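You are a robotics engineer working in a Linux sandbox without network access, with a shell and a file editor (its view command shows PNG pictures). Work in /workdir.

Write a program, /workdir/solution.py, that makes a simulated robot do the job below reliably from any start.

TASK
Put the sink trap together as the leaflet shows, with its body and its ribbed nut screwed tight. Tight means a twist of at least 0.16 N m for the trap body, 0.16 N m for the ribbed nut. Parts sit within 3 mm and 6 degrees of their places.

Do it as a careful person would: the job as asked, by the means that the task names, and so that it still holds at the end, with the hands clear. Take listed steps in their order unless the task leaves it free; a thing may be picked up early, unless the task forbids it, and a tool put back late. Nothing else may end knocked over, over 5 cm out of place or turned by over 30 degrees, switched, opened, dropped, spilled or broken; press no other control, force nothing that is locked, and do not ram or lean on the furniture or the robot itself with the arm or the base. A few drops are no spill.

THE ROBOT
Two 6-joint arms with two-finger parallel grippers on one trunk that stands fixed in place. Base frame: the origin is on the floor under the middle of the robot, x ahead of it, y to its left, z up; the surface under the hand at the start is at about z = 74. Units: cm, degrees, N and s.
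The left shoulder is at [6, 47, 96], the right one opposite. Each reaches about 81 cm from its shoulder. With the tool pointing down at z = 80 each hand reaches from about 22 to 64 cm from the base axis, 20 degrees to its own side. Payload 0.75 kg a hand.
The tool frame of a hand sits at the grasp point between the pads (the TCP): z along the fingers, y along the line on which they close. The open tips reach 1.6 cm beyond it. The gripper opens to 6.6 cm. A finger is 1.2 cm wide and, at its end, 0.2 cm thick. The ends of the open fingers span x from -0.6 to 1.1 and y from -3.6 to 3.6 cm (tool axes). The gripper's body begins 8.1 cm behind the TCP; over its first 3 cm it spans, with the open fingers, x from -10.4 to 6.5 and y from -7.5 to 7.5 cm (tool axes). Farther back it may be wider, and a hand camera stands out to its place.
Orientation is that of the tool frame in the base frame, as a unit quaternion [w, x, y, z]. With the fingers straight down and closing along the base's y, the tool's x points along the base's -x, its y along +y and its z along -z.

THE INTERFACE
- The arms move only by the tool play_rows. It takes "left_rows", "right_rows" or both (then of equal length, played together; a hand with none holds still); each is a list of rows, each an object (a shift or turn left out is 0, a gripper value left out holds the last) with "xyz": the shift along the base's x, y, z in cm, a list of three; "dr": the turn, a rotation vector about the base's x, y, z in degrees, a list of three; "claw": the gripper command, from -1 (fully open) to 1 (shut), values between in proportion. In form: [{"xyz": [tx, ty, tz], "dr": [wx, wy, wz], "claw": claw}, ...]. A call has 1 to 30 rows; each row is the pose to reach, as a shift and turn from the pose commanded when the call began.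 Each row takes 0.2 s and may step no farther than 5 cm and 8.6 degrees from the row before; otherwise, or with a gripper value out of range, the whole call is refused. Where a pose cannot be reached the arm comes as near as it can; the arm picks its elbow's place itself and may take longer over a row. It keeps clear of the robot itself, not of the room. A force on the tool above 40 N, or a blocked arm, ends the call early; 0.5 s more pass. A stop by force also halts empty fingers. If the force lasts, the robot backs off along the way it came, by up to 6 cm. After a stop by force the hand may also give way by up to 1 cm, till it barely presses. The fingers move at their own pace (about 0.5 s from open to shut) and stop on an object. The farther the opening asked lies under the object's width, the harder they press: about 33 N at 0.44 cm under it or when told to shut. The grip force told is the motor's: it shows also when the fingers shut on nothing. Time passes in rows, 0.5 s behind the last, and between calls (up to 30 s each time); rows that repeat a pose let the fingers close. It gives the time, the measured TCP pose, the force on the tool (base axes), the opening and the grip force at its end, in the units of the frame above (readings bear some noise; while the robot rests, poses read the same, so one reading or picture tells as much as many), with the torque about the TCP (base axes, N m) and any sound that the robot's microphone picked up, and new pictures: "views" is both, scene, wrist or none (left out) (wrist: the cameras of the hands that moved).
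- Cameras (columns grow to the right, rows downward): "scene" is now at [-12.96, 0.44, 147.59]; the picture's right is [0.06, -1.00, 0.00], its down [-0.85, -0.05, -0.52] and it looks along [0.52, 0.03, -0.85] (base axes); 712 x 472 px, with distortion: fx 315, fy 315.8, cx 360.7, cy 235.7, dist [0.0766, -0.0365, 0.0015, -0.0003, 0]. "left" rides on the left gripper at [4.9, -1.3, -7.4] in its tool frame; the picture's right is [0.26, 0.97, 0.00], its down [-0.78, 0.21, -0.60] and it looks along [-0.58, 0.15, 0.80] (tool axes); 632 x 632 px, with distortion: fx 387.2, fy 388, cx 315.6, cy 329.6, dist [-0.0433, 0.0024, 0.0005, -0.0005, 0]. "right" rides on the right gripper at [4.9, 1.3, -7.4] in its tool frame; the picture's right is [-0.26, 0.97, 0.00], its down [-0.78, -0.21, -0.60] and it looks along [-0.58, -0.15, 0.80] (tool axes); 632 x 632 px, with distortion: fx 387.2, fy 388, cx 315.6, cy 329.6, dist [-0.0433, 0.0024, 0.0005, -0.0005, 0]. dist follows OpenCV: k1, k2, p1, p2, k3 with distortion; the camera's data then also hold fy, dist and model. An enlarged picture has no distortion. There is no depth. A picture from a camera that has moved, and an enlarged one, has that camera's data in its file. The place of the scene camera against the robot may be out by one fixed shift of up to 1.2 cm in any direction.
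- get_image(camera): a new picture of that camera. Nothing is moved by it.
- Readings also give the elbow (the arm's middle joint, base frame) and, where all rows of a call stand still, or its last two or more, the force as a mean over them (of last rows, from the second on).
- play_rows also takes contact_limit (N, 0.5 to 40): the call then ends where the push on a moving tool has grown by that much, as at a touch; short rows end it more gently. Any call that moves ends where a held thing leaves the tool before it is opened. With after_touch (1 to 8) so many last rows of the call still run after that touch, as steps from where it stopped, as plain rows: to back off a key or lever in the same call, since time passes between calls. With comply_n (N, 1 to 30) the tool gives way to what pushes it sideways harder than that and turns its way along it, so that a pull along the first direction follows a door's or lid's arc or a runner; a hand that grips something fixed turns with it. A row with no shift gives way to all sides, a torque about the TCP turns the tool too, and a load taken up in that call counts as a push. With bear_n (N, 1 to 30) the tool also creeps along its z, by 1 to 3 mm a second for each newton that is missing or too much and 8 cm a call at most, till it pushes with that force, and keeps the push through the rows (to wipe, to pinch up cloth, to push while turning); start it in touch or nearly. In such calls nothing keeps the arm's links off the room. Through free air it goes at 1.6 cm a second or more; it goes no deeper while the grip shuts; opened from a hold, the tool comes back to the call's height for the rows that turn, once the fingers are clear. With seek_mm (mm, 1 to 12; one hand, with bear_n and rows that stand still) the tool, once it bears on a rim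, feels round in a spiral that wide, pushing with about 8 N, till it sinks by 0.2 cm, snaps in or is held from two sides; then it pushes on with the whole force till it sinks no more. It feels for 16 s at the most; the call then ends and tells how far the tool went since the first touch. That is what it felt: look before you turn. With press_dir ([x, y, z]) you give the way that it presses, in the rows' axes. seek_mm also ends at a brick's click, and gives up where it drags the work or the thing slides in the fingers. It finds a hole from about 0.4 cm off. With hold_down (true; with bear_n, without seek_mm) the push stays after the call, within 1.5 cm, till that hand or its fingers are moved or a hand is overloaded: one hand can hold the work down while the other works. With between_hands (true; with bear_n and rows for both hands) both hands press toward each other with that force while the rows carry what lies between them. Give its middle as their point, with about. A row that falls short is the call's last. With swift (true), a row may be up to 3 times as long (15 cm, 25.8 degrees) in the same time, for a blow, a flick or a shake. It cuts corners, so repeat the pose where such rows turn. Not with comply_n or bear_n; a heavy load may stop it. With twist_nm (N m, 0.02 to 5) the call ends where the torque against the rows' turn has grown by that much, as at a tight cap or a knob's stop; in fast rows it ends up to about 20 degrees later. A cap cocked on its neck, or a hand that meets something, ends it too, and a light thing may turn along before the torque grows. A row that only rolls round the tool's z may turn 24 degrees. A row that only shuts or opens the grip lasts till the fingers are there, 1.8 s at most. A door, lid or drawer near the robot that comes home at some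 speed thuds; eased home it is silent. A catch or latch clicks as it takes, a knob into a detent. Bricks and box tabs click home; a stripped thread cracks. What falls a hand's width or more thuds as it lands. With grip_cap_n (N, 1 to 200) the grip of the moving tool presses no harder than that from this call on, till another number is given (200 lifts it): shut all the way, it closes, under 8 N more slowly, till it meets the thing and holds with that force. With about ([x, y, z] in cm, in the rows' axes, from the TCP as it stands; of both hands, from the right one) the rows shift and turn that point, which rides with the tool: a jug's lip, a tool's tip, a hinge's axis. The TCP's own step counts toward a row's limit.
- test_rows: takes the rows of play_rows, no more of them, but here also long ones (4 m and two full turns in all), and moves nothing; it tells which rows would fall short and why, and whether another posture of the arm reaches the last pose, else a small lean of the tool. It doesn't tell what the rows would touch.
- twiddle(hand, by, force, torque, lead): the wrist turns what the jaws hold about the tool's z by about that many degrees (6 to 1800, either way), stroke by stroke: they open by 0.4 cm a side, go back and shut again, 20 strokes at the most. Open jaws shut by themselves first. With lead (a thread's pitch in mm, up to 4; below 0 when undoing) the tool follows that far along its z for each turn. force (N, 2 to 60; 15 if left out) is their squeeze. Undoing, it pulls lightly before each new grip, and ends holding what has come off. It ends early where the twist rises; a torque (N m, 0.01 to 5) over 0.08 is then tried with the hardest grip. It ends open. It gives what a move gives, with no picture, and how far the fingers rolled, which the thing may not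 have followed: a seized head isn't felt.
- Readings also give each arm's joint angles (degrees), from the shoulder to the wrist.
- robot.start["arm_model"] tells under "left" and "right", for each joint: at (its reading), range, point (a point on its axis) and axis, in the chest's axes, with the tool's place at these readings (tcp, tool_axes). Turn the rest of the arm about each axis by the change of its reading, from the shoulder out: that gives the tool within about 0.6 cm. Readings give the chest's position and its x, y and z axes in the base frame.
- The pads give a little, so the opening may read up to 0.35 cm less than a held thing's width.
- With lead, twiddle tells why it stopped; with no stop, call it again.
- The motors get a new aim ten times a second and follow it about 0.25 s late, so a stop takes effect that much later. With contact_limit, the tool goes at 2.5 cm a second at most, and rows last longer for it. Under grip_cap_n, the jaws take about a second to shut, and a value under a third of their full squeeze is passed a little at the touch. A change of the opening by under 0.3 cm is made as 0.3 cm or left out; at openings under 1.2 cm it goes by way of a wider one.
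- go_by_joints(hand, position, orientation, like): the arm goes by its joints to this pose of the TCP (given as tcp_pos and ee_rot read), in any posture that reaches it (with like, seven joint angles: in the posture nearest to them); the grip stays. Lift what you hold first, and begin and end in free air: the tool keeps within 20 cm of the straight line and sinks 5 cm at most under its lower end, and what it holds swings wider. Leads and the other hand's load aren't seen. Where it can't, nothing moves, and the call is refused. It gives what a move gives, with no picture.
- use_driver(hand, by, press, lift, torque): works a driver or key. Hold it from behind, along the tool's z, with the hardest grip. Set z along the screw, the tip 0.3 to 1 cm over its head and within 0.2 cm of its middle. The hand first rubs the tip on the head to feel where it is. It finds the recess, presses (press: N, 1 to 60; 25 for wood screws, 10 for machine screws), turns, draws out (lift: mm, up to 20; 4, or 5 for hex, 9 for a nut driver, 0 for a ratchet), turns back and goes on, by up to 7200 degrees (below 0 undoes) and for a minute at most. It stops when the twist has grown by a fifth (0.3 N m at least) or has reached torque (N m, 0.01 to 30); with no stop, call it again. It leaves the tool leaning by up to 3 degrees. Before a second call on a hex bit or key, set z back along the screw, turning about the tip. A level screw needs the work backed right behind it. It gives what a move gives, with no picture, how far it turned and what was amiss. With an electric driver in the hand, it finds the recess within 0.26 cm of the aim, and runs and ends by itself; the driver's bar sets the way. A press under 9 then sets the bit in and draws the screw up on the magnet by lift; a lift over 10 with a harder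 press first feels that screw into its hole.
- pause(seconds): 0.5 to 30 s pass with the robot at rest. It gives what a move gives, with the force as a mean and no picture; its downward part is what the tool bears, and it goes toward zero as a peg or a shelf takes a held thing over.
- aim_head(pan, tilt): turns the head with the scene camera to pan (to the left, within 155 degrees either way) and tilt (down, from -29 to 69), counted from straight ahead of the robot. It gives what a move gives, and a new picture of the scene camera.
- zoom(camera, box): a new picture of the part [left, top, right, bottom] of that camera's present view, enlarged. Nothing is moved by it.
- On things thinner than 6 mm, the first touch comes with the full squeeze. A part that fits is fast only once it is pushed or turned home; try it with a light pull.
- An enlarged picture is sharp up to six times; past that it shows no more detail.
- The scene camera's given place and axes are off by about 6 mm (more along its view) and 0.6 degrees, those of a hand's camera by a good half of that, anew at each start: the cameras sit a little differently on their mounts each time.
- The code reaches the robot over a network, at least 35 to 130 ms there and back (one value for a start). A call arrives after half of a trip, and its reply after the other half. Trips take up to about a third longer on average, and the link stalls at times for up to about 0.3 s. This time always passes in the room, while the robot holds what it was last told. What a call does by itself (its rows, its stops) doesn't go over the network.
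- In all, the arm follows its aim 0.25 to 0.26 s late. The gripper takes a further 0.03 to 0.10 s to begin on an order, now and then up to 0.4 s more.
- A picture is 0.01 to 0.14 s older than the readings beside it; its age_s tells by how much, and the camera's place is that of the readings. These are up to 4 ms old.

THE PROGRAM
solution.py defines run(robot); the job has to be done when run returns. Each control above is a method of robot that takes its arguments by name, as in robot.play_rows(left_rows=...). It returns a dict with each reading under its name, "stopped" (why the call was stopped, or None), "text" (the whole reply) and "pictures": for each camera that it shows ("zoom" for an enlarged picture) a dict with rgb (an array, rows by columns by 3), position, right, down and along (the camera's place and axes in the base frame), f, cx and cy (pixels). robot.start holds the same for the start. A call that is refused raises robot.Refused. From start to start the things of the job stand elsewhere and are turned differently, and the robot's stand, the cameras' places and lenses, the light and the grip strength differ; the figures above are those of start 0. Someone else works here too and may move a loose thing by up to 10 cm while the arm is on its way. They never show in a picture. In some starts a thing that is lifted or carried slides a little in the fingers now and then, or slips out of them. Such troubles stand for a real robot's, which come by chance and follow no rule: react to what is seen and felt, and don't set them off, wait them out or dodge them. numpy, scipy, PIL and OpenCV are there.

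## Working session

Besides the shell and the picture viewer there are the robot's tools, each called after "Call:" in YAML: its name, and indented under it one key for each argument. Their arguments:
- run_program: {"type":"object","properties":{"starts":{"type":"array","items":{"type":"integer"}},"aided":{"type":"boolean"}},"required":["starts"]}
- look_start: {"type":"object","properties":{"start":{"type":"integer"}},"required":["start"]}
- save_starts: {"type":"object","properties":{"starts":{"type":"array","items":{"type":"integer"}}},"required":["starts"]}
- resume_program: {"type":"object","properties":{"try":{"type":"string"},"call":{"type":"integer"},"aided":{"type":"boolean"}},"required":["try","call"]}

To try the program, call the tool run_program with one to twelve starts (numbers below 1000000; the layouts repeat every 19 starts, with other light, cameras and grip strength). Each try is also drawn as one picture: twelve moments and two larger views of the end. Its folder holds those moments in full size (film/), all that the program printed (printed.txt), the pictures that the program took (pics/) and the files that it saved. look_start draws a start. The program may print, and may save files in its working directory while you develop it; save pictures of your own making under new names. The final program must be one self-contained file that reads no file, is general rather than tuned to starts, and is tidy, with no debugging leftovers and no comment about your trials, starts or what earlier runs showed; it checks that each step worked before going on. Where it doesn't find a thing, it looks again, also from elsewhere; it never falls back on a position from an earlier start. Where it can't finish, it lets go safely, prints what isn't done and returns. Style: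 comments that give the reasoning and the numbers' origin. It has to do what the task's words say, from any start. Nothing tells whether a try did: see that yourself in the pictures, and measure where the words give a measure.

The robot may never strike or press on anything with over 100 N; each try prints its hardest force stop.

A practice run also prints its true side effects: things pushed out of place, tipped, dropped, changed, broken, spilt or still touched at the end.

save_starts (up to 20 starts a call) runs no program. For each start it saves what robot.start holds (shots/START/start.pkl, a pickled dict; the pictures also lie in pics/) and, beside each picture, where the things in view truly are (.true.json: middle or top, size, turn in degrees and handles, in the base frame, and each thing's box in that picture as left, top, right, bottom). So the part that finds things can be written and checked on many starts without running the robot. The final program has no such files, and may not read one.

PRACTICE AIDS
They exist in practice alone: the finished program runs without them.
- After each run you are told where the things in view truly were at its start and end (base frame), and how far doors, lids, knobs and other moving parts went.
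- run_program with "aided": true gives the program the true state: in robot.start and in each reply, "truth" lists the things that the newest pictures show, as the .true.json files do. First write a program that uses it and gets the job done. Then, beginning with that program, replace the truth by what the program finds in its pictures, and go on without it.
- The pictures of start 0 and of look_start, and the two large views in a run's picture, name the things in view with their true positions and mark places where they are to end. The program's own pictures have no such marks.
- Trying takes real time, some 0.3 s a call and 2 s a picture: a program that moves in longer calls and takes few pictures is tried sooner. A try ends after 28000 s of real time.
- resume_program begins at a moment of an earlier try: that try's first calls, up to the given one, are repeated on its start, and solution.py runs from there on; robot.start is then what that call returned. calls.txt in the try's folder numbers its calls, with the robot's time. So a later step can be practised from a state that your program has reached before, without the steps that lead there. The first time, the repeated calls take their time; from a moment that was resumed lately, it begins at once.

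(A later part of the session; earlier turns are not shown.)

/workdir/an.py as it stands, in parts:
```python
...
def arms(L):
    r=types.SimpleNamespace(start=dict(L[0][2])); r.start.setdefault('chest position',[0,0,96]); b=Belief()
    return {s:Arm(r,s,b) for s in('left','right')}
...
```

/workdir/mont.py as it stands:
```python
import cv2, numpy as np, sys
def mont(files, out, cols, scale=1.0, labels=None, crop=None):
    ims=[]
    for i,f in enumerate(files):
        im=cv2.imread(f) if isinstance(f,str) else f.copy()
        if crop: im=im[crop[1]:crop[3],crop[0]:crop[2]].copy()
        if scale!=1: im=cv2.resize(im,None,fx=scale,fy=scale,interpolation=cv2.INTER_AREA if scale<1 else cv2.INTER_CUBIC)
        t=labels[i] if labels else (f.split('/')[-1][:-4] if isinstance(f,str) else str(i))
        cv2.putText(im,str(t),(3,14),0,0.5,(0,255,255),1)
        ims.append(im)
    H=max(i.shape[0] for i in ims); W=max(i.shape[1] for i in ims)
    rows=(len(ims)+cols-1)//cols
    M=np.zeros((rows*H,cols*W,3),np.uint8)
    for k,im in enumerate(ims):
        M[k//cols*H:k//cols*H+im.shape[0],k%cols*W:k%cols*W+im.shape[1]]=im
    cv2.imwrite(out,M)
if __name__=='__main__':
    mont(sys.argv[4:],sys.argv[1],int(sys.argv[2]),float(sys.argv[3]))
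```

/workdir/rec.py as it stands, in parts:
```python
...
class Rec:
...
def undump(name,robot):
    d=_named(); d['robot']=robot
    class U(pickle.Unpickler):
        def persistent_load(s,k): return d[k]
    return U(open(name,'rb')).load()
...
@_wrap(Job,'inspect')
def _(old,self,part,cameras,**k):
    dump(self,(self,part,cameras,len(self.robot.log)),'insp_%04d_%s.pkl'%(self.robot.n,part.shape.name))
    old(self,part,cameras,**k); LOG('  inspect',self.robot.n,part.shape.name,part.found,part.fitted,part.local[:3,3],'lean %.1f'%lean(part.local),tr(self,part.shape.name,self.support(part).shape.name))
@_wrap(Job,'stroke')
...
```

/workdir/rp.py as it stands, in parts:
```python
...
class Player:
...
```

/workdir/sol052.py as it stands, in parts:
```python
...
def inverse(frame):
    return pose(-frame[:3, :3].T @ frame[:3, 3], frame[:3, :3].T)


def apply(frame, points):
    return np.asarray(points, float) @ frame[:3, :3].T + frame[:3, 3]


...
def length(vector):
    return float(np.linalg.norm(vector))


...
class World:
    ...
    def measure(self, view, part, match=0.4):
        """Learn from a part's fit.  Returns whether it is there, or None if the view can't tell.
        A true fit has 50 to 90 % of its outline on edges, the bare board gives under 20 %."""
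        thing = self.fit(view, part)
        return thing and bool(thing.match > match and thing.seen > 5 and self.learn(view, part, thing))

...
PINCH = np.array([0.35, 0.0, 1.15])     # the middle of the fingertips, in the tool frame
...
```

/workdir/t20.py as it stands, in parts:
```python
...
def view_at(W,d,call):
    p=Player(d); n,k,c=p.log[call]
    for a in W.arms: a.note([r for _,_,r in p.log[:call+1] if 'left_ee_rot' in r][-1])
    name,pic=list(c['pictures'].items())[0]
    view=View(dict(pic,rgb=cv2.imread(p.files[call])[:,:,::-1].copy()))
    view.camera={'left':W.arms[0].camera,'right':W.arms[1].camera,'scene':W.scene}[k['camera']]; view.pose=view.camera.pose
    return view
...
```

Call:
run_program:
  starts: [200,201,202,203,204,205,206,207,208,209,210,211]
  aided: true

```text
start 200: the program ran to its end; ended at 1400 s after 792 calls; force stops 0; side effects: none; picture: runs/054_start200/film.png
truly, at the start (base frame, cm): dirt basket middle [58.6, 24.2, 78.2], turned -91.0 degrees; trap seal middle [34.5, 11.5, 75.8], turned -90.0 degrees; inlet pipe middle [53.3, 3.0, 79.0], turned -91.0 degrees; pipe washer middle [34.5, -18.5, 75.9], turned -90.0 degrees; waste socket middle [35.5, -41.2, 76.8], turned 149.0 degrees; waste grid middle [34.7, -29.8, 75.7], turned 110.0 degrees; waste stopper middle [49.2, -10.9, 76.4], turned -34.0 degrees; trap body middle [34.1, 25.7, 77.4], turned 136.0 degrees; ribbed nut middle [33.9, -5.3, 75.9], turned -17.0 degrees; trap bowl middle [47.0, -3.5, 77.6], turned -90.0 degrees; prep board middle [43.0, -3.5, 74.8], turned -90.0 degrees
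truly, at the end (base frame, cm): trap seal middle [38.1, 4.0, 79.2], turned 160.0 degrees; inlet pipe middle [38.2, 4.0, 89.4], turned -169.0 degrees; waste socket middle [38.2, 3.9, 93.9], turned 71.0 degrees; waste grid middle [31.5, -35.5, 75.7], turned 111.0 degrees; waste stopper middle [49.2, -10.9, 76.4], turned -34.0 degrees; trap body middle [37.1, 3.0, 83.4], turned -136.0 degrees; ribbed nut middle [38.1, 4.0, 87.3], turned -33.0 degrees; prep board middle [43.0, -3.5, 74.8], turned -90.0 degrees; trap bowl middle [38.1, 4.0, 77.6], turned 163.0 degrees; leaflet middle [72.0, -10.3, 87.3], turned -88.0 degrees
To stand the bowl: the left fingers aren't to be made out.
To fit the socket: the right arm was stopped (let go).
To fit the socket: the right arm was stopped (let go).
To fit the socket: the right arm was stopped (let go).
To fit the grid: the grid isn't where it was.
 ~^^^^^^^^^^^^^^^^^
  File "solution.py", line 2289, in _
    try: old(self,troubled)
         ~~~^^^^^^^^^^^^^^^
  File "solution.py", line 2135, in advance
    self.review(part)
    ~~~~~~~~~~~^^^^^^
  File "solution.py", line 2037, in review
    self.inspect(other, cameras, leeway)
    ~~~~~~~~~~~~^^^^^^^^^^^^^^^^^^^^^^^^
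  File "solution.py", line 2241, in <lambda>
    old=getattr(cls,name); setattr(cls,name,lambda self,*a,**k: f(old,self,*a,**k))
                                                                ~^^^^^^^^^^^^^^^^^
TypeError: _() takes 4 positional arguments but 5 were given

start 201: the program ran to its end; ended at 764 s after 397 calls; force stops 0; side effects: none; picture: runs/054_start201/film.png
truly, at the start (base frame, cm): dirt basket middle [30.4, 18.8, 78.2], turned 14.0 degrees; trap seal middle [29.5, 11.5, 75.8], turned -90.0 degrees; inlet pipe middle [45.9, 7.8, 79.0], turned 69.0 degrees; pipe washer middle [29.5, -18.5, 75.9], turned -90.0 degrees; waste socket middle [45.2, -11.8, 76.8], turned 132.0 degrees; waste grid middle [34.3, -1.3, 75.7], turned 8.0 degrees; waste stopper middle [41.4, -22.5, 76.4], turned -151.0 degrees; trap body middle [55.7, 29.9, 77.2], turned 23.0 degrees; ribbed nut middle [35.0, -31.3, 75.9], turned -108.0 degrees; trap bowl middle [42.0, -3.5, 77.6], turned -90.0 degrees; prep board middle [38.0, -3.5, 74.8], turned -90.0 degrees; leaflet middle [69.1, -2.8, 87.3], turned -93.0 degrees
truly, at the end (base frame, cm): dirt basket middle [26.3, -7.8, 78.6], turned 63.0 degrees; trap seal middle [26.3, -7.8, 79.9], turned -101.0 degrees; inlet pipe middle [45.9, 7.8, 79.0], turned 69.0 degrees; pipe washer middle [29.5, -18.5, 75.9], turned -90.0 degrees; waste socket middle [45.2, -11.8, 76.8], turned 132.0 degrees; waste grid middle [34.3, -1.3, 75.7], turned 8.0 degrees; waste stopper middle [41.4, -22.5, 76.4], turned -151.0 degrees; trap body middle [55.7, 29.9, 77.2], turned 23.0 degrees; ribbed nut middle [35.0, -31.3, 75.9], turned -108.0 degrees; prep board middle [38.0, -3.5, 74.8], turned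 -90.0 degrees; trap bowl middle [26.3, -7.7, 77.6], turned -132.0 degrees; leaflet middle [69.1, -2.8, 87.3], turned -93.0 degrees
To stand the bowl: the left arm was stopped (let go).
To fit the basket: the left arm was stopped (let go).
To fit the basket: the left arm was stopped (let go).
To fit the basket: the left arm was stopped (let go).
To fit the basket: the basket isn't seen over the bowl.
To fit the seal: the left arm was stopped (let go).
 ~^^^^^^^^^^^^^^^^^
  File "solution.py", line 2289, in _
    try: old(self,troubled)
         ~~~^^^^^^^^^^^^^^^
  File "solution.py", line 2135, in advance
    self.review(part)
    ~~~~~~~~~~~^^^^^^
  File "solution.py", line 2037, in review
    self.inspect(other, cameras, leeway)
    ~~~~~~~~~~~~^^^^^^^^^^^^^^^^^^^^^^^^
  File "solution.py", line 2241, in <lambda>
    old=getattr(cls,name); setattr(cls,name,lambda self,*a,**k: f(old,self,*a,**k))
                                                                ~^^^^^^^^^^^^^^^^^
TypeError: _() takes 4 positional arguments but 5 were given

start 202: the program ran to its end; ended at 1239 s after 692 calls; force stops 0; side effects: none; picture: runs/054_start202/film.png
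truly, at the start (base frame, cm): dirt basket middle [57.5, 32.8, 78.2], turned 48.0 degrees; trap seal middle [34.5, 16.5, 75.8], turned -90.0 degrees; inlet pipe middle [54.4, 11.7, 79.0], turned 135.0 degrees; pipe washer middle [34.5, -13.5, 75.9], turned -90.0 degrees; waste socket middle [48.8, -8.8, 76.8], turned 100.0 degrees; waste grid middle [43.2, -40.6, 75.7], turned -14.0 degrees; waste stopper middle [35.7, -20.7, 76.4], turned 91.0 degrees; trap body middle [45.4, 23.2, 77.4], turned 86.0 degrees; ribbed nut middle [48.0, -31.0, 75.9], turned 5.0 degrees; trap bowl middle [47.0, 1.5, 77.6], turned -90.0 degrees; prep board middle [43.0, 1.5, 74.8], turned -90.0 degrees
truly, at the end (base frame, cm): trap seal middle [29.3, 2.8, 79.2], turned 38.0 degrees; inlet pipe middle [29.4, 2.7, 89.4], turned -1.0 degrees; waste socket middle [37.9, 1.5, 77.2], turned 91.0 degrees; waste grid middle [43.2, -40.6, 75.7], turned -14.0 degrees; waste stopper middle [35.7, -20.7, 76.4], turned 90.0 degrees; trap body middle [30.2, 3.9, 83.4], turned 55.0 degrees; ribbed nut middle [29.4, 2.7, 87.3], turned 79.0 degrees; trap bowl middle [29.4, 2.7, 77.6], turned 42.0 degrees; prep board middle [43.0, 1.5, 74.8], turned -90.0 degrees
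To fit the socket: the right arm was stopped (let go).
To fit the socket: the socket isn't where it was.
To fit the socket: the right arm was stopped (let go).
To fit the socket: the right arm was stopped (let go).
 ~^^^^^^^^^^^^^^^^^
  File "solution.py", line 2289, in _
    try: old(self,troubled)
         ~~~^^^^^^^^^^^^^^^
  File "solution.py", line 2135, in advance
    self.review(part)
    ~~~~~~~~~~~^^^^^^
  File "solution.py", line 2037, in review
    self.inspect(other, cameras, leeway)
    ~~~~~~~~~~~~^^^^^^^^^^^^^^^^^^^^^^^^
  File "solution.py", line 2241, in <lambda>
    old=getattr(cls,name); setattr(cls,name,lambda self,*a,**k: f(old,self,*a,**k))
                                                                ~^^^^^^^^^^^^^^^^^
TypeError: _() takes 4 positional arguments but 5 were given

start 203: the program ran to its end; ended at 269 s after 145 calls; force stops 0; side effects: none; picture: runs/054_start203/film.png
truly, at the start (base frame, cm): dirt basket middle [44.4, 20.1, 78.2], turned 1.0 degrees; trap seal middle [34.5, 11.5, 75.8], turned -90.0 degrees; inlet pipe middle [51.9, 5.1, 79.0], turned 87.0 degrees; pipe washer middle [34.5, -18.5, 75.9], turned -90.0 degrees; waste socket middle [38.2, -28.2, 76.8], turned 23.0 degrees; waste grid middle [45.7, -37.4, 75.7], turned 106.0 degrees; waste stopper middle [55.9, -29.8, 76.4], turned -95.0 degrees; trap body middle [48.1, 29.6, 77.4], turned 66.0 degrees; ribbed nut middle [38.8, -8.7, 75.9], turned 110.0 degrees; trap bowl middle [47.0, -3.5, 77.6], turned -90.0 degrees; prep board middle [43.0, -3.5, 74.8], turned -90.0 degrees; leaflet middle [70.6, -8.6, 87.3], turned -92.0 degrees
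truly, at the end (base frame, cm): dirt basket middle [34.0, 0.1, 78.6], turned 16.0 degrees; trap seal middle [34.5, 11.5, 75.8], turned -90.0 degrees; inlet pipe middle [51.9, 5.1, 79.0], turned 87.0 degrees; pipe washer middle [34.5, -18.5, 75.9], turned -90.0 degrees; waste socket middle [38.2, -28.2, 76.8], turned 23.0 degrees; waste grid middle [45.7, -37.4, 75.7], turned 106.0 degrees; waste stopper middle [55.9, -29.8, 76.4], turned -95.0 degrees; trap body middle [48.1, 29.6, 77.4], turned 66.0 degrees; ribbed nut middle [38.8, -8.7, 75.9], turned 110.0 degrees; trap bowl middle [34.0, 0.1, 77.6], turned -78.0 degrees; prep board middle [43.0, -3.5, 74.8], turned -90.0 degrees; leaflet middle [70.6, -8.6, 87.3], turned -92.0 degrees
To stand the bowl: the right arm was stopped (let go).
To fit the basket: the left arm was stopped (let go).
To fit the basket: the left arm was stopped (let go).
 ~^^^^^^^^^^^^^^^^^
  File "solution.py", line 2289, in _
    try: old(self,troubled)
         ~~~^^^^^^^^^^^^^^^
  File "solution.py", line 2135, in advance
    self.review(part)
    ~~~~~~~~~~~^^^^^^
  File "solution.py", line 2037, in review
    self.inspect(other, cameras, leeway)
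    ~~~~~~~~~~~~^^^^^^^^^^^^^^^^^^^^^^^^
  File "solution.py", line 2241, in <lambda>
    old=getattr(cls,name); setattr(cls,name,lambda self,*a,**k: f(old,self,*a,**k))
                                                                ~^^^^^^^^^^^^^^^^^
TypeError: _() takes 4 positional arguments but 5 were given

start 204: the program ran to its end; ended at 1421 s after 775 calls; force stops 0; side effects: none; picture: runs/054_start204/film.png
truly, at the start (base frame, cm): dirt basket middle [40.5, 35.4, 78.2], turned 158.0 degrees; trap seal middle [29.5, 16.5, 75.8], turned -90.0 degrees; inlet pipe middle [42.3, 9.0, 79.0], turned 36.0 degrees; pipe washer middle [29.5, -13.5, 75.9], turned -90.0 degrees; waste socket middle [49.8, -2.9, 76.8], turned 9.0 degrees; waste grid middle [50.9, 8.2, 75.7], turned -179.0 degrees; waste stopper middle [32.7, -40.0, 76.4], turned 39.0 degrees; trap body middle [38.7, 22.7, 77.4], turned -139.0 degrees; ribbed nut middle [38.7, -16.5, 75.9], turned 70.0 degrees; trap bowl middle [42.0, 1.5, 77.6], turned -90.0 degrees; prep board middle [38.0, 1.5, 74.8], turned -90.0 degrees; leaflet middle [67.2, -0.2, 87.3], turned -94.0 degrees
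truly, at the end (base frame, cm): trap seal middle [24.9, -4.3, 79.2], turned -166.0 degrees; inlet pipe middle [25.0, -4.2, 89.4], turned -25.0 degrees; pipe washer middle [25.0, -4.2, 87.7], turned -113.0 degrees; waste socket middle [25.0, -4.2, 93.9], turned -109.0 degrees; waste grid middle [51.5, 7.4, 75.7], turned -176.0 degrees; waste stopper middle [32.7, -40.0, 76.4], turned 39.0 degrees; trap body middle [23.6, -4.7, 83.4], turned -162.0 degrees; ribbed nut middle [25.0, -4.3, 87.3], turned -143.0 degrees; trap bowl middle [25.0, -4.3, 77.6], turned 3.0 degrees; prep board middle [38.0, 1.5, 74.8], turned -90.0 degrees
To fit the socket: the socket isn't where it was.
To fit the socket: the left arm was stopped (let go).
To fit the socket: the left arm was stopped (let go).
To fit the socket: the left arm was stopped (let go).
To fit the grid: the left arm was stopped (let go).
 ~^^^^^^^^^^^^^^^^^
  File "solution.py", line 2289, in _
    try: old(self,troubled)
         ~~~^^^^^^^^^^^^^^^
  File "solution.py", line 2135, in advance
    self.review(part)
    ~~~~~~~~~~~^^^^^^
  File "solution.py", line 2037, in review
    self.inspect(other, cameras, leeway)
    ~~~~~~~~~~~~^^^^^^^^^^^^^^^^^^^^^^^^
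  File "solution.py", line 2241, in <lambda>
    old=getattr(cls,name); setattr(cls,name,lambda self,*a,**k: f(old,self,*a,**k))
                                                                ~^^^^^^^^^^^^^^^^^
TypeError: _() takes 4 positional arguments but 5 were given

start 205: the program ran to its end; ended at 723 s after 401 calls; force stops 0; side effects: none; picture: runs/054_start205/film.png
truly, at the start (base frame, cm): dirt basket middle [31.0, 16.2, 78.2], turned -174.0 degrees; trap seal middle [34.5, 6.5, 75.8], turned -90.0 degrees; inlet pipe middle [57.2, 26.0, 79.0], turned -11.0 degrees; pipe washer middle [34.5, -23.5, 75.9], turned -90.0 degrees; waste socket middle [54.7, -19.9, 76.8], turned -40.0 degrees; waste grid middle [46.0, -31.7, 75.7], turned 103.0 degrees; waste stopper middle [41.5, -23.2, 76.4], turned 154.0 degrees; trap body middle [53.8, 14.1, 77.4], turned -36.0 degrees; ribbed nut middle [54.2, -6.2, 75.9], turned 15.0 degrees; trap bowl middle [47.0, -8.5, 77.6], turned -90.0 degrees; prep board middle [43.0, -8.5, 74.8], turned -90.0 degrees
truly, at the end (base frame, cm): trap seal middle [30.8, -5.2, 79.2], turned 179.0 degrees; inlet pipe middle [40.3, -6.1, 76.4], turned 43.0 degrees; pipe washer middle [34.5, -23.5, 75.9], turned -90.0 degrees; waste socket middle [54.7, -19.9, 76.8], turned -40.0 degrees; waste grid middle [46.0, -31.7, 75.7], turned 103.0 degrees; waste stopper middle [41.5, -23.2, 76.4], turned 154.0 degrees; trap body middle [32.0, -6.1, 83.4], turned -37.0 degrees; ribbed nut middle [50.6, 3.0, 75.9], turned 14.0 degrees; trap bowl middle [30.9, -5.3, 77.6], turned -23.0 degrees; prep board middle [43.0, -8.5, 74.8], turned -90.0 degrees; leaflet middle [71.3, -3.4, 87.3], turned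 -89.0 degrees
To fit the pipe: the left arm was stopped (let go).
To fit the pipe: the left arm was stopped (let go).
 ~^^^^^^^^^^^^^^^^^
  File "solution.py", line 2289, in _
    try: old(self,troubled)
         ~~~^^^^^^^^^^^^^^^
  File "solution.py", line 2135, in advance
    self.review(part)
    ~~~~~~~~~~~^^^^^^
  File "solution.py", line 2037, in review
    self.inspect(other, cameras, leeway)
    ~~~~~~~~~~~~^^^^^^^^^^^^^^^^^^^^^^^^
  File "solution.py", line 2241, in <lambda>
    old=getattr(cls,name); setattr(cls,name,lambda self,*a,**k: f(old,self,*a,**k))
                                                                ~^^^^^^^^^^^^^^^^^
TypeError: _() takes 4 positional arguments but 5 were given

start 206: the program ran to its end; ended at 650 s after 362 calls; force stops 0; side effects: none; picture: runs/054_start206/film.png
truly, at the start (base frame, cm): dirt basket middle [45.6, 31.3, 78.2], turned 41.0 degrees; trap seal middle [44.5, 16.5, 75.8], turned -90.0 degrees; inlet pipe middle [67.5, 34.6, 79.0], turned 130.0 degrees; pipe washer middle [44.5, -13.5, 75.9], turned -90.0 degrees; waste socket middle [44.9, -31.9, 76.8], turned 170.0 degrees; waste grid middle [62.1, -11.5, 75.7], turned -23.0 degrees; waste stopper middle [51.6, -19.5, 76.4], turned 52.0 degrees; trap body middle [56.5, 21.8, 77.4], turned 16.0 degrees; ribbed nut middle [43.7, -3.2, 75.9], turned 165.0 degrees; prep board middle [53.0, 1.5, 74.8], turned -90.0 degrees; trap bowl middle [57.0, 1.5, 77.6], turned -90.0 degrees
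truly, at the end (base frame, cm): trap seal middle [40.4, 6.8, 79.2], turned 157.0 degrees; inlet pipe middle [45.5, 9.0, 79.0], turned 96.0 degrees; pipe washer middle [44.5, -13.5, 75.9], turned -90.0 degrees; waste socket middle [44.9, -31.9, 76.8], turned 170.0 degrees; waste grid middle [62.1, -11.5, 75.7], turned -23.0 degrees; waste stopper middle [51.6, -19.5, 76.4], turned 52.0 degrees; trap body middle [39.2, 6.0, 83.4], turned -151.0 degrees; ribbed nut middle [43.7, -3.2, 75.9], turned 165.0 degrees; trap bowl middle [40.4, 6.7, 77.6], turned 88.0 degrees; prep board middle [53.0, 1.5, 74.8], turned -90.0 degrees
To fit the pipe: the left arm was stopped (let go).
 ~^^^^^^^^^^^^^^^^^
  File "solution.py", line 2289, in _
    try: old(self,troubled)
         ~~~^^^^^^^^^^^^^^^
  File "solution.py", line 2135, in advance
    self.review(part)
    ~~~~~~~~~~~^^^^^^
  File "solution.py", line 2037, in review
    self.inspect(other, cameras, leeway)
    ~~~~~~~~~~~~^^^^^^^^^^^^^^^^^^^^^^^^
  File "solution.py", line 2241, in <lambda>
    old=getattr(cls,name); setattr(cls,name,lambda self,*a,**k: f(old,self,*a,**k))
                                                                ~^^^^^^^^^^^^^^^^^
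TypeError: _() takes 4 positional arguments but 5 were given

start 207: the program ran to its end; ended at 1248 s after 665 calls; force stops 0; side effects: none; picture: runs/054_start207/film.png
truly, at the start (base frame, cm): dirt basket middle [49.2, 38.2, 78.2], turned 81.0 degrees; trap seal middle [29.5, 16.5, 75.8], turned -90.0 degrees; inlet pipe middle [37.1, 35.7, 79.0], turned 60.0 degrees; pipe washer middle [29.5, -13.5, 75.9], turned -90.0 degrees; waste socket middle [28.7, -7.2, 76.8], turned 7.0 degrees; waste grid middle [40.9, -18.1, 75.7], turned 150.0 degrees; waste stopper middle [41.9, -32.5, 76.4], turned 41.0 degrees; trap body middle [41.3, 20.6, 77.4], turned -33.0 degrees; ribbed nut middle [29.3, -32.8, 75.9], turned 65.0 degrees; trap bowl middle [42.0, 1.5, 77.6], turned -90.0 degrees; prep board middle [38.0, 1.5, 74.8], turned -90.0 degrees; leaflet middle [67.8, 9.0, 87.3], turned -91.0 degrees
truly, at the end (base frame, cm): trap seal middle [24.5, 4.9, 79.2], turned -172.0 degrees; inlet pipe middle [24.6, 4.8, 89.4], turned 138.0 degrees; pipe washer middle [24.6, 4.8, 87.7], turned -88.0 degrees; waste socket middle [28.9, 8.9, 77.2], turned 142.0 degrees; waste grid middle [40.9, -18.1, 75.7], turned 150.0 degrees; trap body middle [23.5, 5.7, 83.4], turned 141.0 degrees; ribbed nut middle [24.6, 4.8, 87.3], turned -95.0 degrees; trap bowl middle [24.6, 4.8, 77.6], turned 49.0 degrees; prep board middle [38.0, 1.5, 74.8], turned -90.0 degrees
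To fit the socket: the right arm was stopped (let go).
To fit the socket: the right arm was stopped (let go).
To fit the socket: the right arm was stopped (let go).
 ~^^^^^^^^^^^^^^^^^
  File "solution.py", line 2289, in _
    try: old(self,troubled)
         ~~~^^^^^^^^^^^^^^^
  File "solution.py", line 2135, in advance
    self.review(part)
    ~~~~~~~~~~~^^^^^^
  File "solution.py", line 2037, in review
    self.inspect(other, cameras, leeway)
    ~~~~~~~~~~~~^^^^^^^^^^^^^^^^^^^^^^^^
  File "solution.py", line 2241, in <lambda>
    old=getattr(cls,name); setattr(cls,name,lambda self,*a,**k: f(old,self,*a,**k))
                                                                ~^^^^^^^^^^^^^^^^^
TypeError: _() takes 4 positional arguments but 5 were given

start 208: the program ran to its end; ended at 199 s after 106 calls; force stops 0; side effects: bt basket on the floor; picture: runs/054_start208/film.png
truly, at the start (base frame, cm): dirt basket middle [39.2, 34.9, 78.2], turned -110.0 degrees; trap seal middle [34.5, 11.5, 75.8], turned -90.0 degrees; inlet pipe middle [38.9, 2.1, 79.0], turned -39.0 degrees; pipe washer middle [34.5, -18.5, 75.9], turned -90.0 degrees; waste socket middle [45.3, 10.1, 76.8], turned -109.0 degrees; waste grid middle [50.2, -40.5, 75.7], turned -171.0 degrees; waste stopper middle [36.9, -34.7, 76.4], turned -90.0 degrees; trap body middle [44.0, 22.2, 77.4], turned 13.0 degrees; ribbed nut middle [47.5, -21.4, 75.9], turned 7.0 degrees; trap bowl middle [47.0, -3.5, 77.6], turned -90.0 degrees; prep board middle [43.0, -3.5, 74.8], turned -90.0 degrees
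truly, at the end (base frame, cm): trap seal middle [34.5, 11.5, 75.8], turned -90.0 degrees; inlet pipe middle [38.9, 2.1, 79.0], turned -39.0 degrees; pipe washer middle [34.5, -18.5, 75.9], turned -90.0 degrees; waste socket middle [45.3, 10.1, 76.8], turned -109.0 degrees; waste grid middle [50.2, -40.5, 75.7], turned -171.0 degrees; waste stopper middle [36.9, -34.7, 76.4], turned -89.0 degrees; trap body middle [44.0, 22.2, 77.4], turned 13.0 degrees; ribbed nut middle [47.5, -21.4, 75.9], turned 7.0 degrees; trap bowl middle [31.7, -2.9, 77.6], turned -107.0 degrees; prep board middle [43.0, -3.5, 74.8], turned -90.0 degrees
To stand the bowl: the right arm was stopped (let go).
To fit the basket: the left arm was stopped (let go).
 ~^^^^^^^^^^^^^^^^^
  File "solution.py", line 2289, in _
    try: old(self,troubled)
         ~~~^^^^^^^^^^^^^^^
  File "solution.py", line 2135, in advance
    self.review(part)
    ~~~~~~~~~~~^^^^^^
  File "solution.py", line 2037, in review
    self.inspect(other, cameras, leeway)
    ~~~~~~~~~~~~^^^^^^^^^^^^^^^^^^^^^^^^
  File "solution.py", line 2241, in <lambda>
    old=getattr(cls,name); setattr(cls,name,lambda self,*a,**k: f(old,self,*a,**k))
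                                                                ~^^^^^^^^^^^^^^^^^
TypeError: _() takes 4 positional arguments but 5 were given

start 209: the program ran to its end; ended at 373 s after 186 calls; force stops 0; side effects: none; picture: runs/054_start209/film.png
truly, at the start (base frame, cm): dirt basket middle [37.0, 23.5, 78.2], turned -110.0 degrees; trap seal middle [29.5, 11.5, 75.8], turned -90.0 degrees; inlet pipe middle [50.6, 2.9, 79.0], turned 33.0 degrees; pipe washer middle [29.5, -18.5, 75.9], turned -90.0 degrees; waste socket middle [49.8, -4.6, 76.8], turned 69.0 degrees; waste grid middle [39.1, -20.7, 75.7], turned 122.0 degrees; waste stopper middle [40.8, -41.9, 76.4], turned 60.0 degrees; trap body middle [37.2, 7.7, 77.4], turned -85.0 degrees; ribbed nut middle [48.6, -31.0, 75.9], turned 177.0 degrees; trap bowl middle [42.0, -3.5, 77.6], turned -90.0 degrees; prep board middle [38.0, -3.5, 74.8], turned -90.0 degrees; leaflet middle [67.9, 5.2, 87.3], turned -92.0 degrees
truly, at the end (base frame, cm): dirt basket middle [57.1, 15.4, 76.1], turned 1.0 degrees; trap seal middle [29.5, 11.5, 75.8], turned -90.0 degrees; inlet pipe middle [50.6, 2.9, 79.0], turned 33.0 degrees; pipe washer middle [29.5, -18.5, 75.9], turned -90.0 degrees; waste socket middle [49.8, -4.6, 76.8], turned 70.0 degrees; waste grid middle [39.1, -20.7, 75.7], turned 122.0 degrees; waste stopper middle [40.8, -41.9, 76.4], turned 60.0 degrees; trap body middle [37.2, 7.7, 77.4], turned -85.0 degrees; ribbed nut middle [48.6, -31.0, 75.9], turned 177.0 degrees; trap bowl middle [25.2, -2.7, 77.6], turned -132.0 degrees; prep board middle [38.0, -3.5, 74.8], turned -90.0 degrees; leaflet middle [67.9, 5.2, 87.3], turned -92.0 degrees
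To stand the bowl: the left arm was stopped (let go).
To fit the basket: the left arm was stopped (let go).
To fit the basket: the left arm was stopped (let go).
To fit the basket: the left arm was stopped (let go).
 ~^^^^^^^^^^^^^^^^^
  File "solution.py", line 2289, in _
    try: old(self,troubled)
         ~~~^^^^^^^^^^^^^^^
  File "solution.py", line 2135, in advance
    self.review(part)
    ~~~~~~~~~~~^^^^^^
  File "solution.py", line 2037, in review
    self.inspect(other, cameras, leeway)
    ~~~~~~~~~~~~^^^^^^^^^^^^^^^^^^^^^^^^
  File "solution.py", line 2241, in <lambda>
    old=getattr(cls,name); setattr(cls,name,lambda self,*a,**k: f(old,self,*a,**k))
                                                                ~^^^^^^^^^^^^^^^^^
TypeError: _() takes 4 positional arguments but 5 were given

start 210: the program ran to its end; ended at 912 s after 526 calls; force stops 0; side effects: none; picture: runs/054_start210/film.png
truly, at the start (base frame, cm): dirt basket middle [45.5, 9.1, 78.2], turned 125.0 degrees; trap seal middle [29.5, 16.5, 75.8], turned -90.0 degrees; inlet pipe middle [51.0, 40.2, 79.0], turned 58.0 degrees; pipe washer middle [29.5, -13.5, 75.9], turned -90.0 degrees; waste socket middle [52.3, -27.9, 76.8], turned -42.0 degrees; waste grid middle [30.1, 0.6, 75.7], turned -37.0 degrees; waste stopper middle [30.3, -20.6, 76.4], turned 95.0 degrees; trap body middle [49.1, 17.2, 77.4], turned 6.0 degrees; ribbed nut middle [28.4, -29.5, 75.9], turned 14.0 degrees; trap bowl middle [42.0, 1.5, 77.6], turned -90.0 degrees; prep board middle [38.0, 1.5, 74.8], turned -90.0 degrees; leaflet middle [68.3, 0.2, 87.3], turned -98.0 degrees
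truly, at the end (base frame, cm): trap seal middle [39.7, -2.8, 79.2], turned -110.0 degrees; inlet pipe middle [39.7, -2.8, 89.4], turned 30.0 degrees; pipe washer middle [30.7, -12.0, 75.7], turned -89.0 degrees; waste socket middle [52.3, -27.9, 76.8], turned -42.0 degrees; waste grid middle [30.1, 0.6, 75.7], turned -37.0 degrees; waste stopper middle [30.3, -20.6, 76.4], turned 95.0 degrees; trap body middle [39.8, -4.2, 83.4], turned -86.0 degrees; ribbed nut middle [28.4, -29.5, 75.9], turned 14.0 degrees; prep board middle [38.0, 1.5, 74.8], turned -90.0 degrees; trap bowl middle [39.7, -2.7, 77.6], turned -110.0 degrees; leaflet middle [68.3, 0.2, 87.3], turned -98.0 degrees
To fit the pipe: the left arm was stopped (let go).
To fit the pipe: the left arm was stopped (let go).
To fit the pipe: the left arm was stopped (let go).
To fit the washer: the right arm was stopped (let go).
 ~^^^^^^^^^^^^^^^^^
  File "solution.py", line 2289, in _
    try: old(self,troubled)
         ~~~^^^^^^^^^^^^^^^
  File "solution.py", line 2135, in advance
    self.review(part)
    ~~~~~~~~~~~^^^^^^
  File "solution.py", line 2037, in review
    self.inspect(other, cameras, leeway)
    ~~~~~~~~~~~~^^^^^^^^^^^^^^^^^^^^^^^^
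  File "solution.py", line 2241, in <lambda>
    old=getattr(cls,name); setattr(cls,name,lambda self,*a,**k: f(old,self,*a,**k))
                                                                ~^^^^^^^^^^^^^^^^^
TypeError: _() takes 4 positional arguments but 5 were given

start 211: the program ran to its end; ended at 311 s after 175 calls; force stops 0; side effects: none; picture: runs/054_start211/film.png
truly, at the start (base frame, cm): dirt basket middle [39.8, 22.8, 78.2], turned 151.0 degrees; trap seal middle [34.5, 6.5, 75.8], turned -90.0 degrees; inlet pipe middle [56.2, -3.0, 79.0], turned -78.0 degrees; pipe washer middle [34.5, -23.5, 75.9], turned -90.0 degrees; waste socket middle [42.4, -47.5, 76.8], turned -65.0 degrees; waste grid middle [55.4, -38.7, 75.7], turned 102.0 degrees; waste stopper middle [35.2, -14.9, 76.4], turned -168.0 degrees; trap body middle [56.4, 21.6, 77.4], turned -147.0 degrees; ribbed nut middle [43.8, -38.8, 75.9], turned 164.0 degrees; trap bowl middle [47.0, -8.5, 77.6], turned -90.0 degrees; prep board middle [43.0, -8.5, 74.8], turned -90.0 degrees; leaflet middle [70.8, -16.8, 87.3], turned -91.0 degrees
truly, at the end (base frame, cm): dirt basket middle [33.4, 1.4, 78.6], turned 28.0 degrees; trap seal middle [33.3, 6.8, 75.8], turned -63.0 degrees; inlet pipe middle [56.2, -3.0, 79.0], turned -78.0 degrees; pipe washer middle [34.5, -23.5, 75.9], turned -90.0 degrees; waste socket middle [42.4, -47.5, 76.8], turned -65.0 degrees; waste grid middle [55.4, -38.7, 75.7], turned 102.0 degrees; waste stopper middle [35.2, -14.9, 76.4], turned -168.0 degrees; trap body middle [56.4, 21.6, 77.4], turned -147.0 degrees; ribbed nut middle [43.8, -38.8, 75.9], turned 164.0 degrees; prep board middle [43.0, -8.5, 74.8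], turned -90.0 degrees; trap bowl middle [31.5, -4.3, 77.6], turned -81.0 degrees; leaflet middle [70.8, -16.8, 87.3], turned -91.0 degrees
To stand the bowl: the right arm was stopped (let go).
To fit the basket: the left arm was stopped (let go).
To fit the basket: the left arm was stopped (let go).
 ~^^^^^^^^^^^^^^^^^
  File "solution.py", line 2289, in _
    try: old(self,troubled)
         ~~~^^^^^^^^^^^^^^^
  File "solution.py", line 2135, in advance
    self.review(part)
    ~~~~~~~~~~~^^^^^^
  File "solution.py", line 2037, in review
    self.inspect(other, cameras, leeway)
    ~~~~~~~~~~~~^^^^^^^^^^^^^^^^^^^^^^^^
  File "solution.py", line 2241, in <lambda>
    old=getattr(cls,name); setattr(cls,name,lambda self,*a,**k: f(old,self,*a,**k))
                                                                ~^^^^^^^^^^^^^^^^^
TypeError: _() takes 4 positional arguments but 5 were given
```

```bash
cd /workdir; sed -i 's/def _(old,self,part,cameras,\*\*k):/def _(old,self,part,cameras,*a,**k):/; s/old(self,part,cameras,\*\*k); LOG/old(self,part,cameras,*a,**k); LOG/' rec.py; for d in runs/054_*; do echo $d; grep -h "DROP\|LIES" $d/out.txt | awk '/DROP/{p=2} p>0{print; p--}' | cut -c1-200; done; grep finger runs/054_start200/out.txt
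```

```text
runs/054_start200
  DROP 637 socket row 7 of 30 [ 40.56 -37.43  78.91]
  LIES 649 socket sock[38.0, -40.0] t0 z74.8 trap [38.08  4.18] believed (array([ 38.08, -40.  ,  76.8 ]), 0) missing []
  DROP 673 socket row 4 of 30 [ 40.18 -38.38  77.19]
  LIES 685 socket sock[38.5, -39.8] t0 z74.8 trap [38.07  4.18] believed (array([ 38.63, -39.81,  76.8 ]), 0) missing []
  DROP 709 socket row 10 of 30 [ 43.08 -28.42  79.65]
  LIES 720 socket sock[53.3, -44.8] t77 z72.9 trap [38.08  4.19] believed (array([ 53.57, -44.89,  77.1 ]), 76) missing []
runs/054_start201
  DROP 54 bowl row 13 of 22 [25.76 -8.72 78.58]
  LIES 65 bowl bowl[27.9, -8.3] t0 z74.8 trap [27.37 -8.24] believed (array([27.37, -8.24, 77.6 ]), 0) missing []
  DROP 122 basket row 8 of 30 [32.46 14.45 79.74]
  LIES 134 basket bask[32.1, 16.4] t0 z74.8 trap [25.73 -7.61] believed (array([31.41, 16.73, 78.2 ]), 0) missing []
  DROP 160 basket row 13 of 30 [33.37  8.41 79.49]
  LIES 172 basket bask[39.0, 13.4] t87 z74.1 trap [25.74 -7.57] believed (array([38.36, 13.73, 76.81]), 86) missing []
  DROP 201 basket row 13 of 30 [36.83  5.1  86.79]
  LIES 213 basket bask[40.5, 8.6] t87 z73.8 trap [25.75 -7.56] believed (array([39.95,  8.97, 76.86]), 86) missing []
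  DROP 379 seal row 15 of 22 [25.92 -7.51 84.39]
  LIES 390 seal seal[26.3, -7.8] t14 z78.7 trap [25.77 -7.55] believed False missing ['seal']
runs/054_start202
  DROP 589 socket row 7 of 25 [37.89  0.71 89.76]
  LIES 600 socket sock[43.6, -3.9] t0 z74.8 trap [29.15  3.08] believed (array([43.64, -3.45, 76.8 ]), 0) missing []
  DROP 643 socket row 9 of 25 [35.09  1.53 93.9 ]
  LIES 654 socket sock[40.0, -0.6] t0 z74.8 trap [29.14  3.06] believed (array([39.88, -0.14, 76.8 ]), 0) missing []
  DROP 676 socket row 17 of 29 [29.61  2.9  95.64]
  LIES 687 socket sock[37.9, 1.5] t77 z73.5 trap [29.16  3.04] believed False missing ['socket']
runs/054_start203
  DROP 55 bowl row 7 of 15 [31.49  0.28 78.4 ]
  LIES 66 bowl bowl[34.0, 0.1] t0 z74.8? trap [34.06  0.11] believed (array([34.06,  0.11, 77.6 ]), 0) missing []
  DROP 89 basket row 17 of 30 [42.68 11.95 79.07]
  LIES 100 basket bask[44.0, 14.7] t0 z74.8 trap [34.    0.22] believed (array([44.06, 14.91, 78.2 ]), 0) missing []
  DROP 127 basket row 12 of 19 [34.14  0.3  82.75]
  LIES 138 basket bask[34.0, 0.1] t0 z75.2 trap [34.02  0.29] believed False missing ['basket']
runs/054_start204
  DROP 592 socket row 16 of 26 [25.32 -4.6  96.58]
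  LIES 603 socket sock[46.4, 11.1] t77 z73.4 trap [25.36 -4.67] believed (array([47.2 , 10.37, 77.23]), 76) missing []
  DROP 631 socket row 2 of 30 [45.87  7.83 79.97]
  LIES 643 socket sock[47.3, 10.6] t77 z73.5 trap [25.36 -4.66] believed (array([48.09,  9.76, 77.21]), 76) missing ['grid']
  DROP 676 socket row 2 of 30 [46.96  7.93 81.48]
  LIES 688 socket sock[35.4, 14.0] t77 z73.0 trap [25.35 -4.65] believed (array([36.16, 13.46, 77.31]), 77) missing []
  DROP 758 grid row 2 of 29 [49.57  4.07 79.17]
  LIES 769 grid grid[51.5, 7.4] t0 z74.8 trap [25.41 -4.65] believed (array([52.96,  6.58, 74.98]), 1) missing []
runs/054_start205
  DROP 346 pipe row 10 of 29 [44.52  4.11 85.06]
  LIES 357 pipe pipe[50.9, 13.0] t0 z74.8 trap [30.57 -5.55] believed (array([50.83, 12.65, 79.05]), 0) missing []
  DROP 384 pipe row 11 of 23 [31.53 -5.34 89.51]
  LIES 395 pipe pipe[40.3, -6.1] t90 z74.8 trap [30.58 -5.57] believed False missing ['pipe']
runs/054_start206
  DROP 345 pipe row 16 of 29 [42.36  7.36 89.46]
  LIES 356 pipe pipe[45.5, 9.0] t0 z74.8 trap [40.49  6.64] believed False missing ['pipe']
runs/054_start207
  DROP 571 socket row 16 of 30 [29.52 -1.73 88.83]
  LIES 583 socket sock[32.5, -5.2] t77 z73.6 trap [24.48  4.9 ] believed (array([32.44, -5.14, 77.25]), 76) missing []
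  DROP 611 socket row 18 of 30 [30.91 -0.84 81.1 ]
  LIES 622 socket sock[32.2, -3.6] t77 z73.0 trap [24.49  4.91] believed (array([32.13, -3.5 , 77.28]), 77) missing []
  DROP 648 socket row 12 of 30 [28.22  1.75 92.33]
  LIES 659 socket sock[28.9, 8.9] t77 z73.0 trap [24.5   4.92] believed False missing ['socket']
runs/054_start208
  DROP 55 bowl row 19 of 26 [31.33 -3.89 78.25]
  LIES 66 bowl bowl[31.7, -2.9] t0 z74.8? trap [31.81 -2.67] believed (array([31.81, -2.67, 77.6 ]), 0) missing []
  DROP 88 basket row 14 of 30 [44.27 22.41 84.02]
  LIES 99 basket bask[36.2, 67.6] t87 z-0.2 trap [31.94 -2.87] believed False missing ['basket']
runs/054_start209
  DROP 54 bowl row 17 of 19 [26.19 -2.72 78.16]
  LIES 65 bowl bowl[25.2, -2.7] t0 z74.8? trap [25.17 -2.67] believed (array([25.16, -2.66, 77.82]), 0) missing []
  DROP 87 basket row 15 of 30 [38.38 13.89 84.25]
  LIES 99 basket bask[38.3, 16.7] t0 z74.8 trap [25.19 -2.74] believed (array([38.54, 16.7 , 78.2 ]), 0) missing []
  DROP 127 basket row 9 of 30 [40.33 12.63 84.01]
  LIES 139 basket bask[43.4, 19.4] t87 z74.1 trap [25.3 -2.9] believed (array([43.66, 19.22, 76.85]), 87) missing []
  DROP 168 basket row 16 of 30 [41.48  7.28 85.49]
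  LIES 179 basket bask[57.1, 15.4] t87 z72.9 trap [25.25 -2.88] believed False missing ['basket']
runs/054_start210
  DROP 336 pipe row 3 of 30 [52.18 36.18 77.86]
  LIES 347 pipe pipe[51.1, 34.3] t90 z74.1 trap [39.3  -2.72] believed (array([50.67, 34.58, 76.37]), 89) missing []
  DROP 373 pipe row 4 of 30 [52.46 27.65 85.38]
  LIES 384 pipe pipe[52.1, 33.8] t90 z74.1 trap [39.41 -2.74] believed (array([52.16, 34.32, 75.87]), 88) missing []
  DROP 409 pipe row 15 of 30 [44.67 11.67 80.02]
  LIES 420 pipe pipe[51.4, 21.2] t90 z74.5 trap [39.42 -2.73] believed (array([50.86, 21.26, 76.69]), 91) missing []
  DROP 510 washer row 4 of 26 [33.52 -8.42 85.09]
  LIES 521 washer wash[30.7, -12.0] t20 z74.7 trap [39.52 -2.71] believed False missing ['washer']
runs/054_start211
  DROP 54 bowl row 6 of 15 [31.35 -3.08 78.67]
  LIES 65 bowl bowl[36.2, -4.7] t0 z74.8? trap [35.85 -3.72] believed (array([35.85, -3.72, 77.6 ]), 0) missing []
  DROP 118 basket row 15 of 30 [35.9  10.48 78.43]
  LIES 129 basket bask[37.3, 13.5] t0 z74.8 trap [31.33 -3.7 ] believed (array([37.02, 14.23, 78.2 ]), 0) missing []
  DROP 157 basket row 19 of 30 [33.12  1.   83.58]
  LIES 168 basket bask[33.4, 1.4] t22 z74.4 trap [31.54 -3.9 ] believed False missing ['basket']
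     m 14 left finger - 0.89/23 [0. 0. 0.] rot 0.0 lean 165.1 [39.26 13.98 94.89]
     m 16 left finger - 0.88/23 [0. 0. 0.] rot 0.0 lean 150.2 [41.55  0.16 92.99]
     m 18 left finger - 0.91/23 [0. 0. 0.] rot 0.0 lean 174.9 [43.55 20.08 92.09]
  TROUBLE 19 the left fingers aren't to be made out
     m 34 left finger + 0.97/24 [-0.06  0.2  -0.44] rot 0.4 lean 165.5 [38.41 15.69 94.46]
     m 36 left finger + 0.93/24 [-0.   -0.03 -0.03] rot 0.1 lean 150.2 [40.38  1.61 92.87]
     m 38 left finger + 0.99/24 [ 0.01 -0.02 -0.01] rot 0.0 lean 174.8 [42.61 21.5  92.24]
     m 42 right finger + 0.96/23 [0. 0. 0.] rot 0.0 lean 164.8 [ 38.62 -24.47  95.15]
     m 44 right finger + 0.92/23 [-0.   -0.   -0.01] rot 0.0 lean 150.2 [ 40.52 -10.49  92.84]
     m 46 right finger + 0.94/23 [-0.   -0.01 -0.  ] rot 0.0 lean 174.9 [ 42.5  -30.51  91.99]
```

```bash
cd /workdir && cat t26.py; ls runs/054_start200/*finger*; python3 mont.py v/m.png 3 0.9 runs/054_start200/m001[468]_left_finger.jpg; grep -h "finger" runs/05[014]*/out.txt | awk '{print $6}' | cut -d/ -f1 | sort | uniq -c
```

```text
# independent finger fits in each calibration picture, against what the run believed
from t20 import *
from multiprocessing import Pool
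def one(d):
    try:
        fs=sorted(glob.glob(d+'/state_*.pkl'),key=lambda f:float(os.path.basename(f).split('_')[1]))
        W1,_=load(d); p=Player(d); out=[d[-11:]]
        calls=[i for i,(n,k,c) in enumerate(p.log[:36]) if n=='get_image' and k['camera']!='scene']
        for i in range(2):
            tip=lambda W:apply(inverse(W.arms[i].camera.local),PINCH)
            out.append('|')
            for call in calls:
                if p.log[call][1]['camera']!=('left','right')[i]: continue
                W,T,n=undump(fs[0],Rec(Player(d))); view=view_at(W,d,call); a=W.arms[i]
                W.measure(view,a.fingers); out.append('%.2f:%.2f'%(W._fit[0],length(tip(W)-tip(W1))))
        return ' '.join(out)
    except BaseException as e: return d+' skip %r'%e
with Pool(2) as p:
    for l in p.imap(one,sorted(sum([glob.glob('runs/'+a) for a in sys.argv[1:]],[]))): print(l,flush=True)
runs/054_start200/m0014_left_finger.jpg
runs/054_start200/m0016_left_finger.jpg
runs/054_start200/m0018_left_finger.jpg
      1 0.84
      1 0.88
      6 0.89
      2 0.90
      9 0.91
     12 0.92
      7 0.93
     15 0.94
     26 0.95
     21 0.96
     27 0.97
     39 0.98
     52 0.99
      1 1.00
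      1 aren't
```

View /workdir/v/m.png

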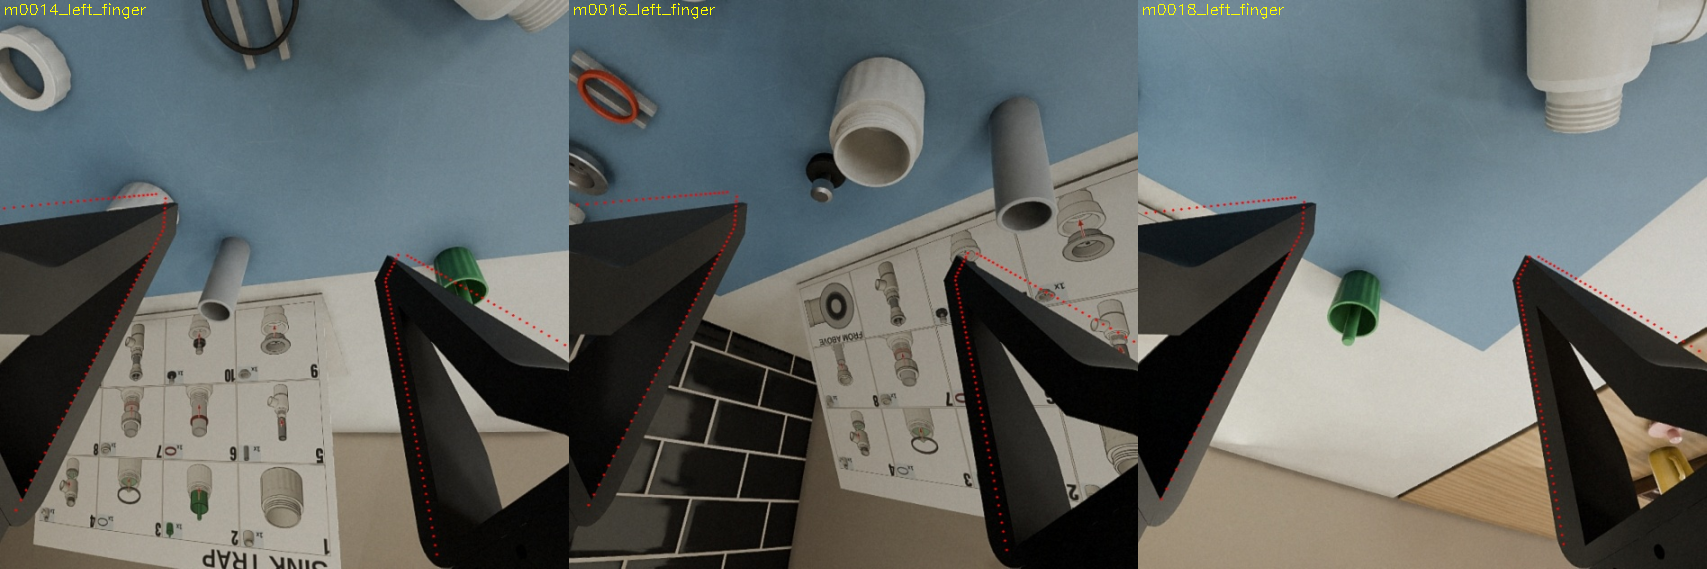

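```bash
cd /workdir && cat > t31.py <<'EOF'
from t20 import *
from multiprocessing import Pool
LEVELS=(0,.4,.55,.7)
def one(d):
    try:
        fs=sorted(glob.glob(d+'/state_*.pkl'),key=lambda f:float(os.path.basename(f).split('_')[1]))
        W1,_,_=undump(fs[2],Rec(Player(d))); p=Player(d); out=[]
        calls=[i for i,(n,k,c) in enumerate(p.log[:48]) if n=='get_image' and k['camera']!='scene']
        for i in range(2):
            tip=lambda W:apply(inverse(W.arms[i].camera.local),PINCH)
            for call in [c for c in calls if p.log[c][1]['camera']==('left','right')[i]][:3]:
                row=[]
                for lv in LEVELS:
                    W,T,n=undump(fs[0],Rec(Player(d))); view=view_at(W,d,call); a=W.arms[i]
                    view.rgb=np.maximum(view.rgb,np.uint8(lv*np.median(view.rgb)))
                    W.measure(view,a.fingers); row+=[W._fit[0],length(tip(W)-tip(W1))]
                out.append((d[-11:],call,row))
        return out
    except BaseException as e: print(d,'skip %r'%e); return []
with Pool(2) as p: R=sum(p.map(one,sorted(sum([glob.glob('runs/'+a) for a in sys.argv[1:]],[]))),[])
X=np.array([r[2] for r in R])
for k,lv in enumerate(LEVELS):
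    m,e=X[:,2*k],X[:,2*k+1]; bad=e>.2
    print(lv,'n',len(m),'bad',bad.sum(),np.sort(m[bad]).round(2),'good match pct',np.percentile(m[~bad],[0,2,10,50]).round(2),'err',np.percentile(e[~bad],[50,90,100]).round(3))
for r in R:
    if max(r[2][1::2])>.2: print(r[0],r[1],np.round(r[2],2))
EOF
OMP_NUM_THREADS=1 python3 t31.py '050*' '051*' '054*'
```

```text
0 n 216 bad 4 [0.88 0.89 0.91 0.91] good match pct [0.84 0.89 0.92 0.97] err [0.02 0.04 0.09]
0.4 n 216 bad 4 [0.81 0.87 0.9  0.9 ] good match pct [0.81 0.83 0.86 0.96] err [0.03 0.05 0.1 ]
0.55 n 216 bad 2 [0.83 0.88] good match pct [0.77 0.8  0.83 0.93] err [0.05 0.07 0.11]
0.7 n 216 bad 1 [0.78] good match pct [0.72 0.75 0.79 0.89] err [0.07 0.09 0.12]
050_start64 24 [0.91 0.73 0.9  0.7  0.88 0.68 0.93 0.03]
051_start58 22 [0.97 0.02 0.89 0.03 0.83 0.48 0.78 0.48]
54_start200 14 [0.89 0.8  0.87 0.76 0.95 0.07 0.93 0.08]
54_start200 16 [0.88 0.79 0.81 0.77 0.89 0.06 0.84 0.07]
54_start200 18 [0.91 0.8  0.9  0.77 0.98 0.07 0.97 0.08]
```

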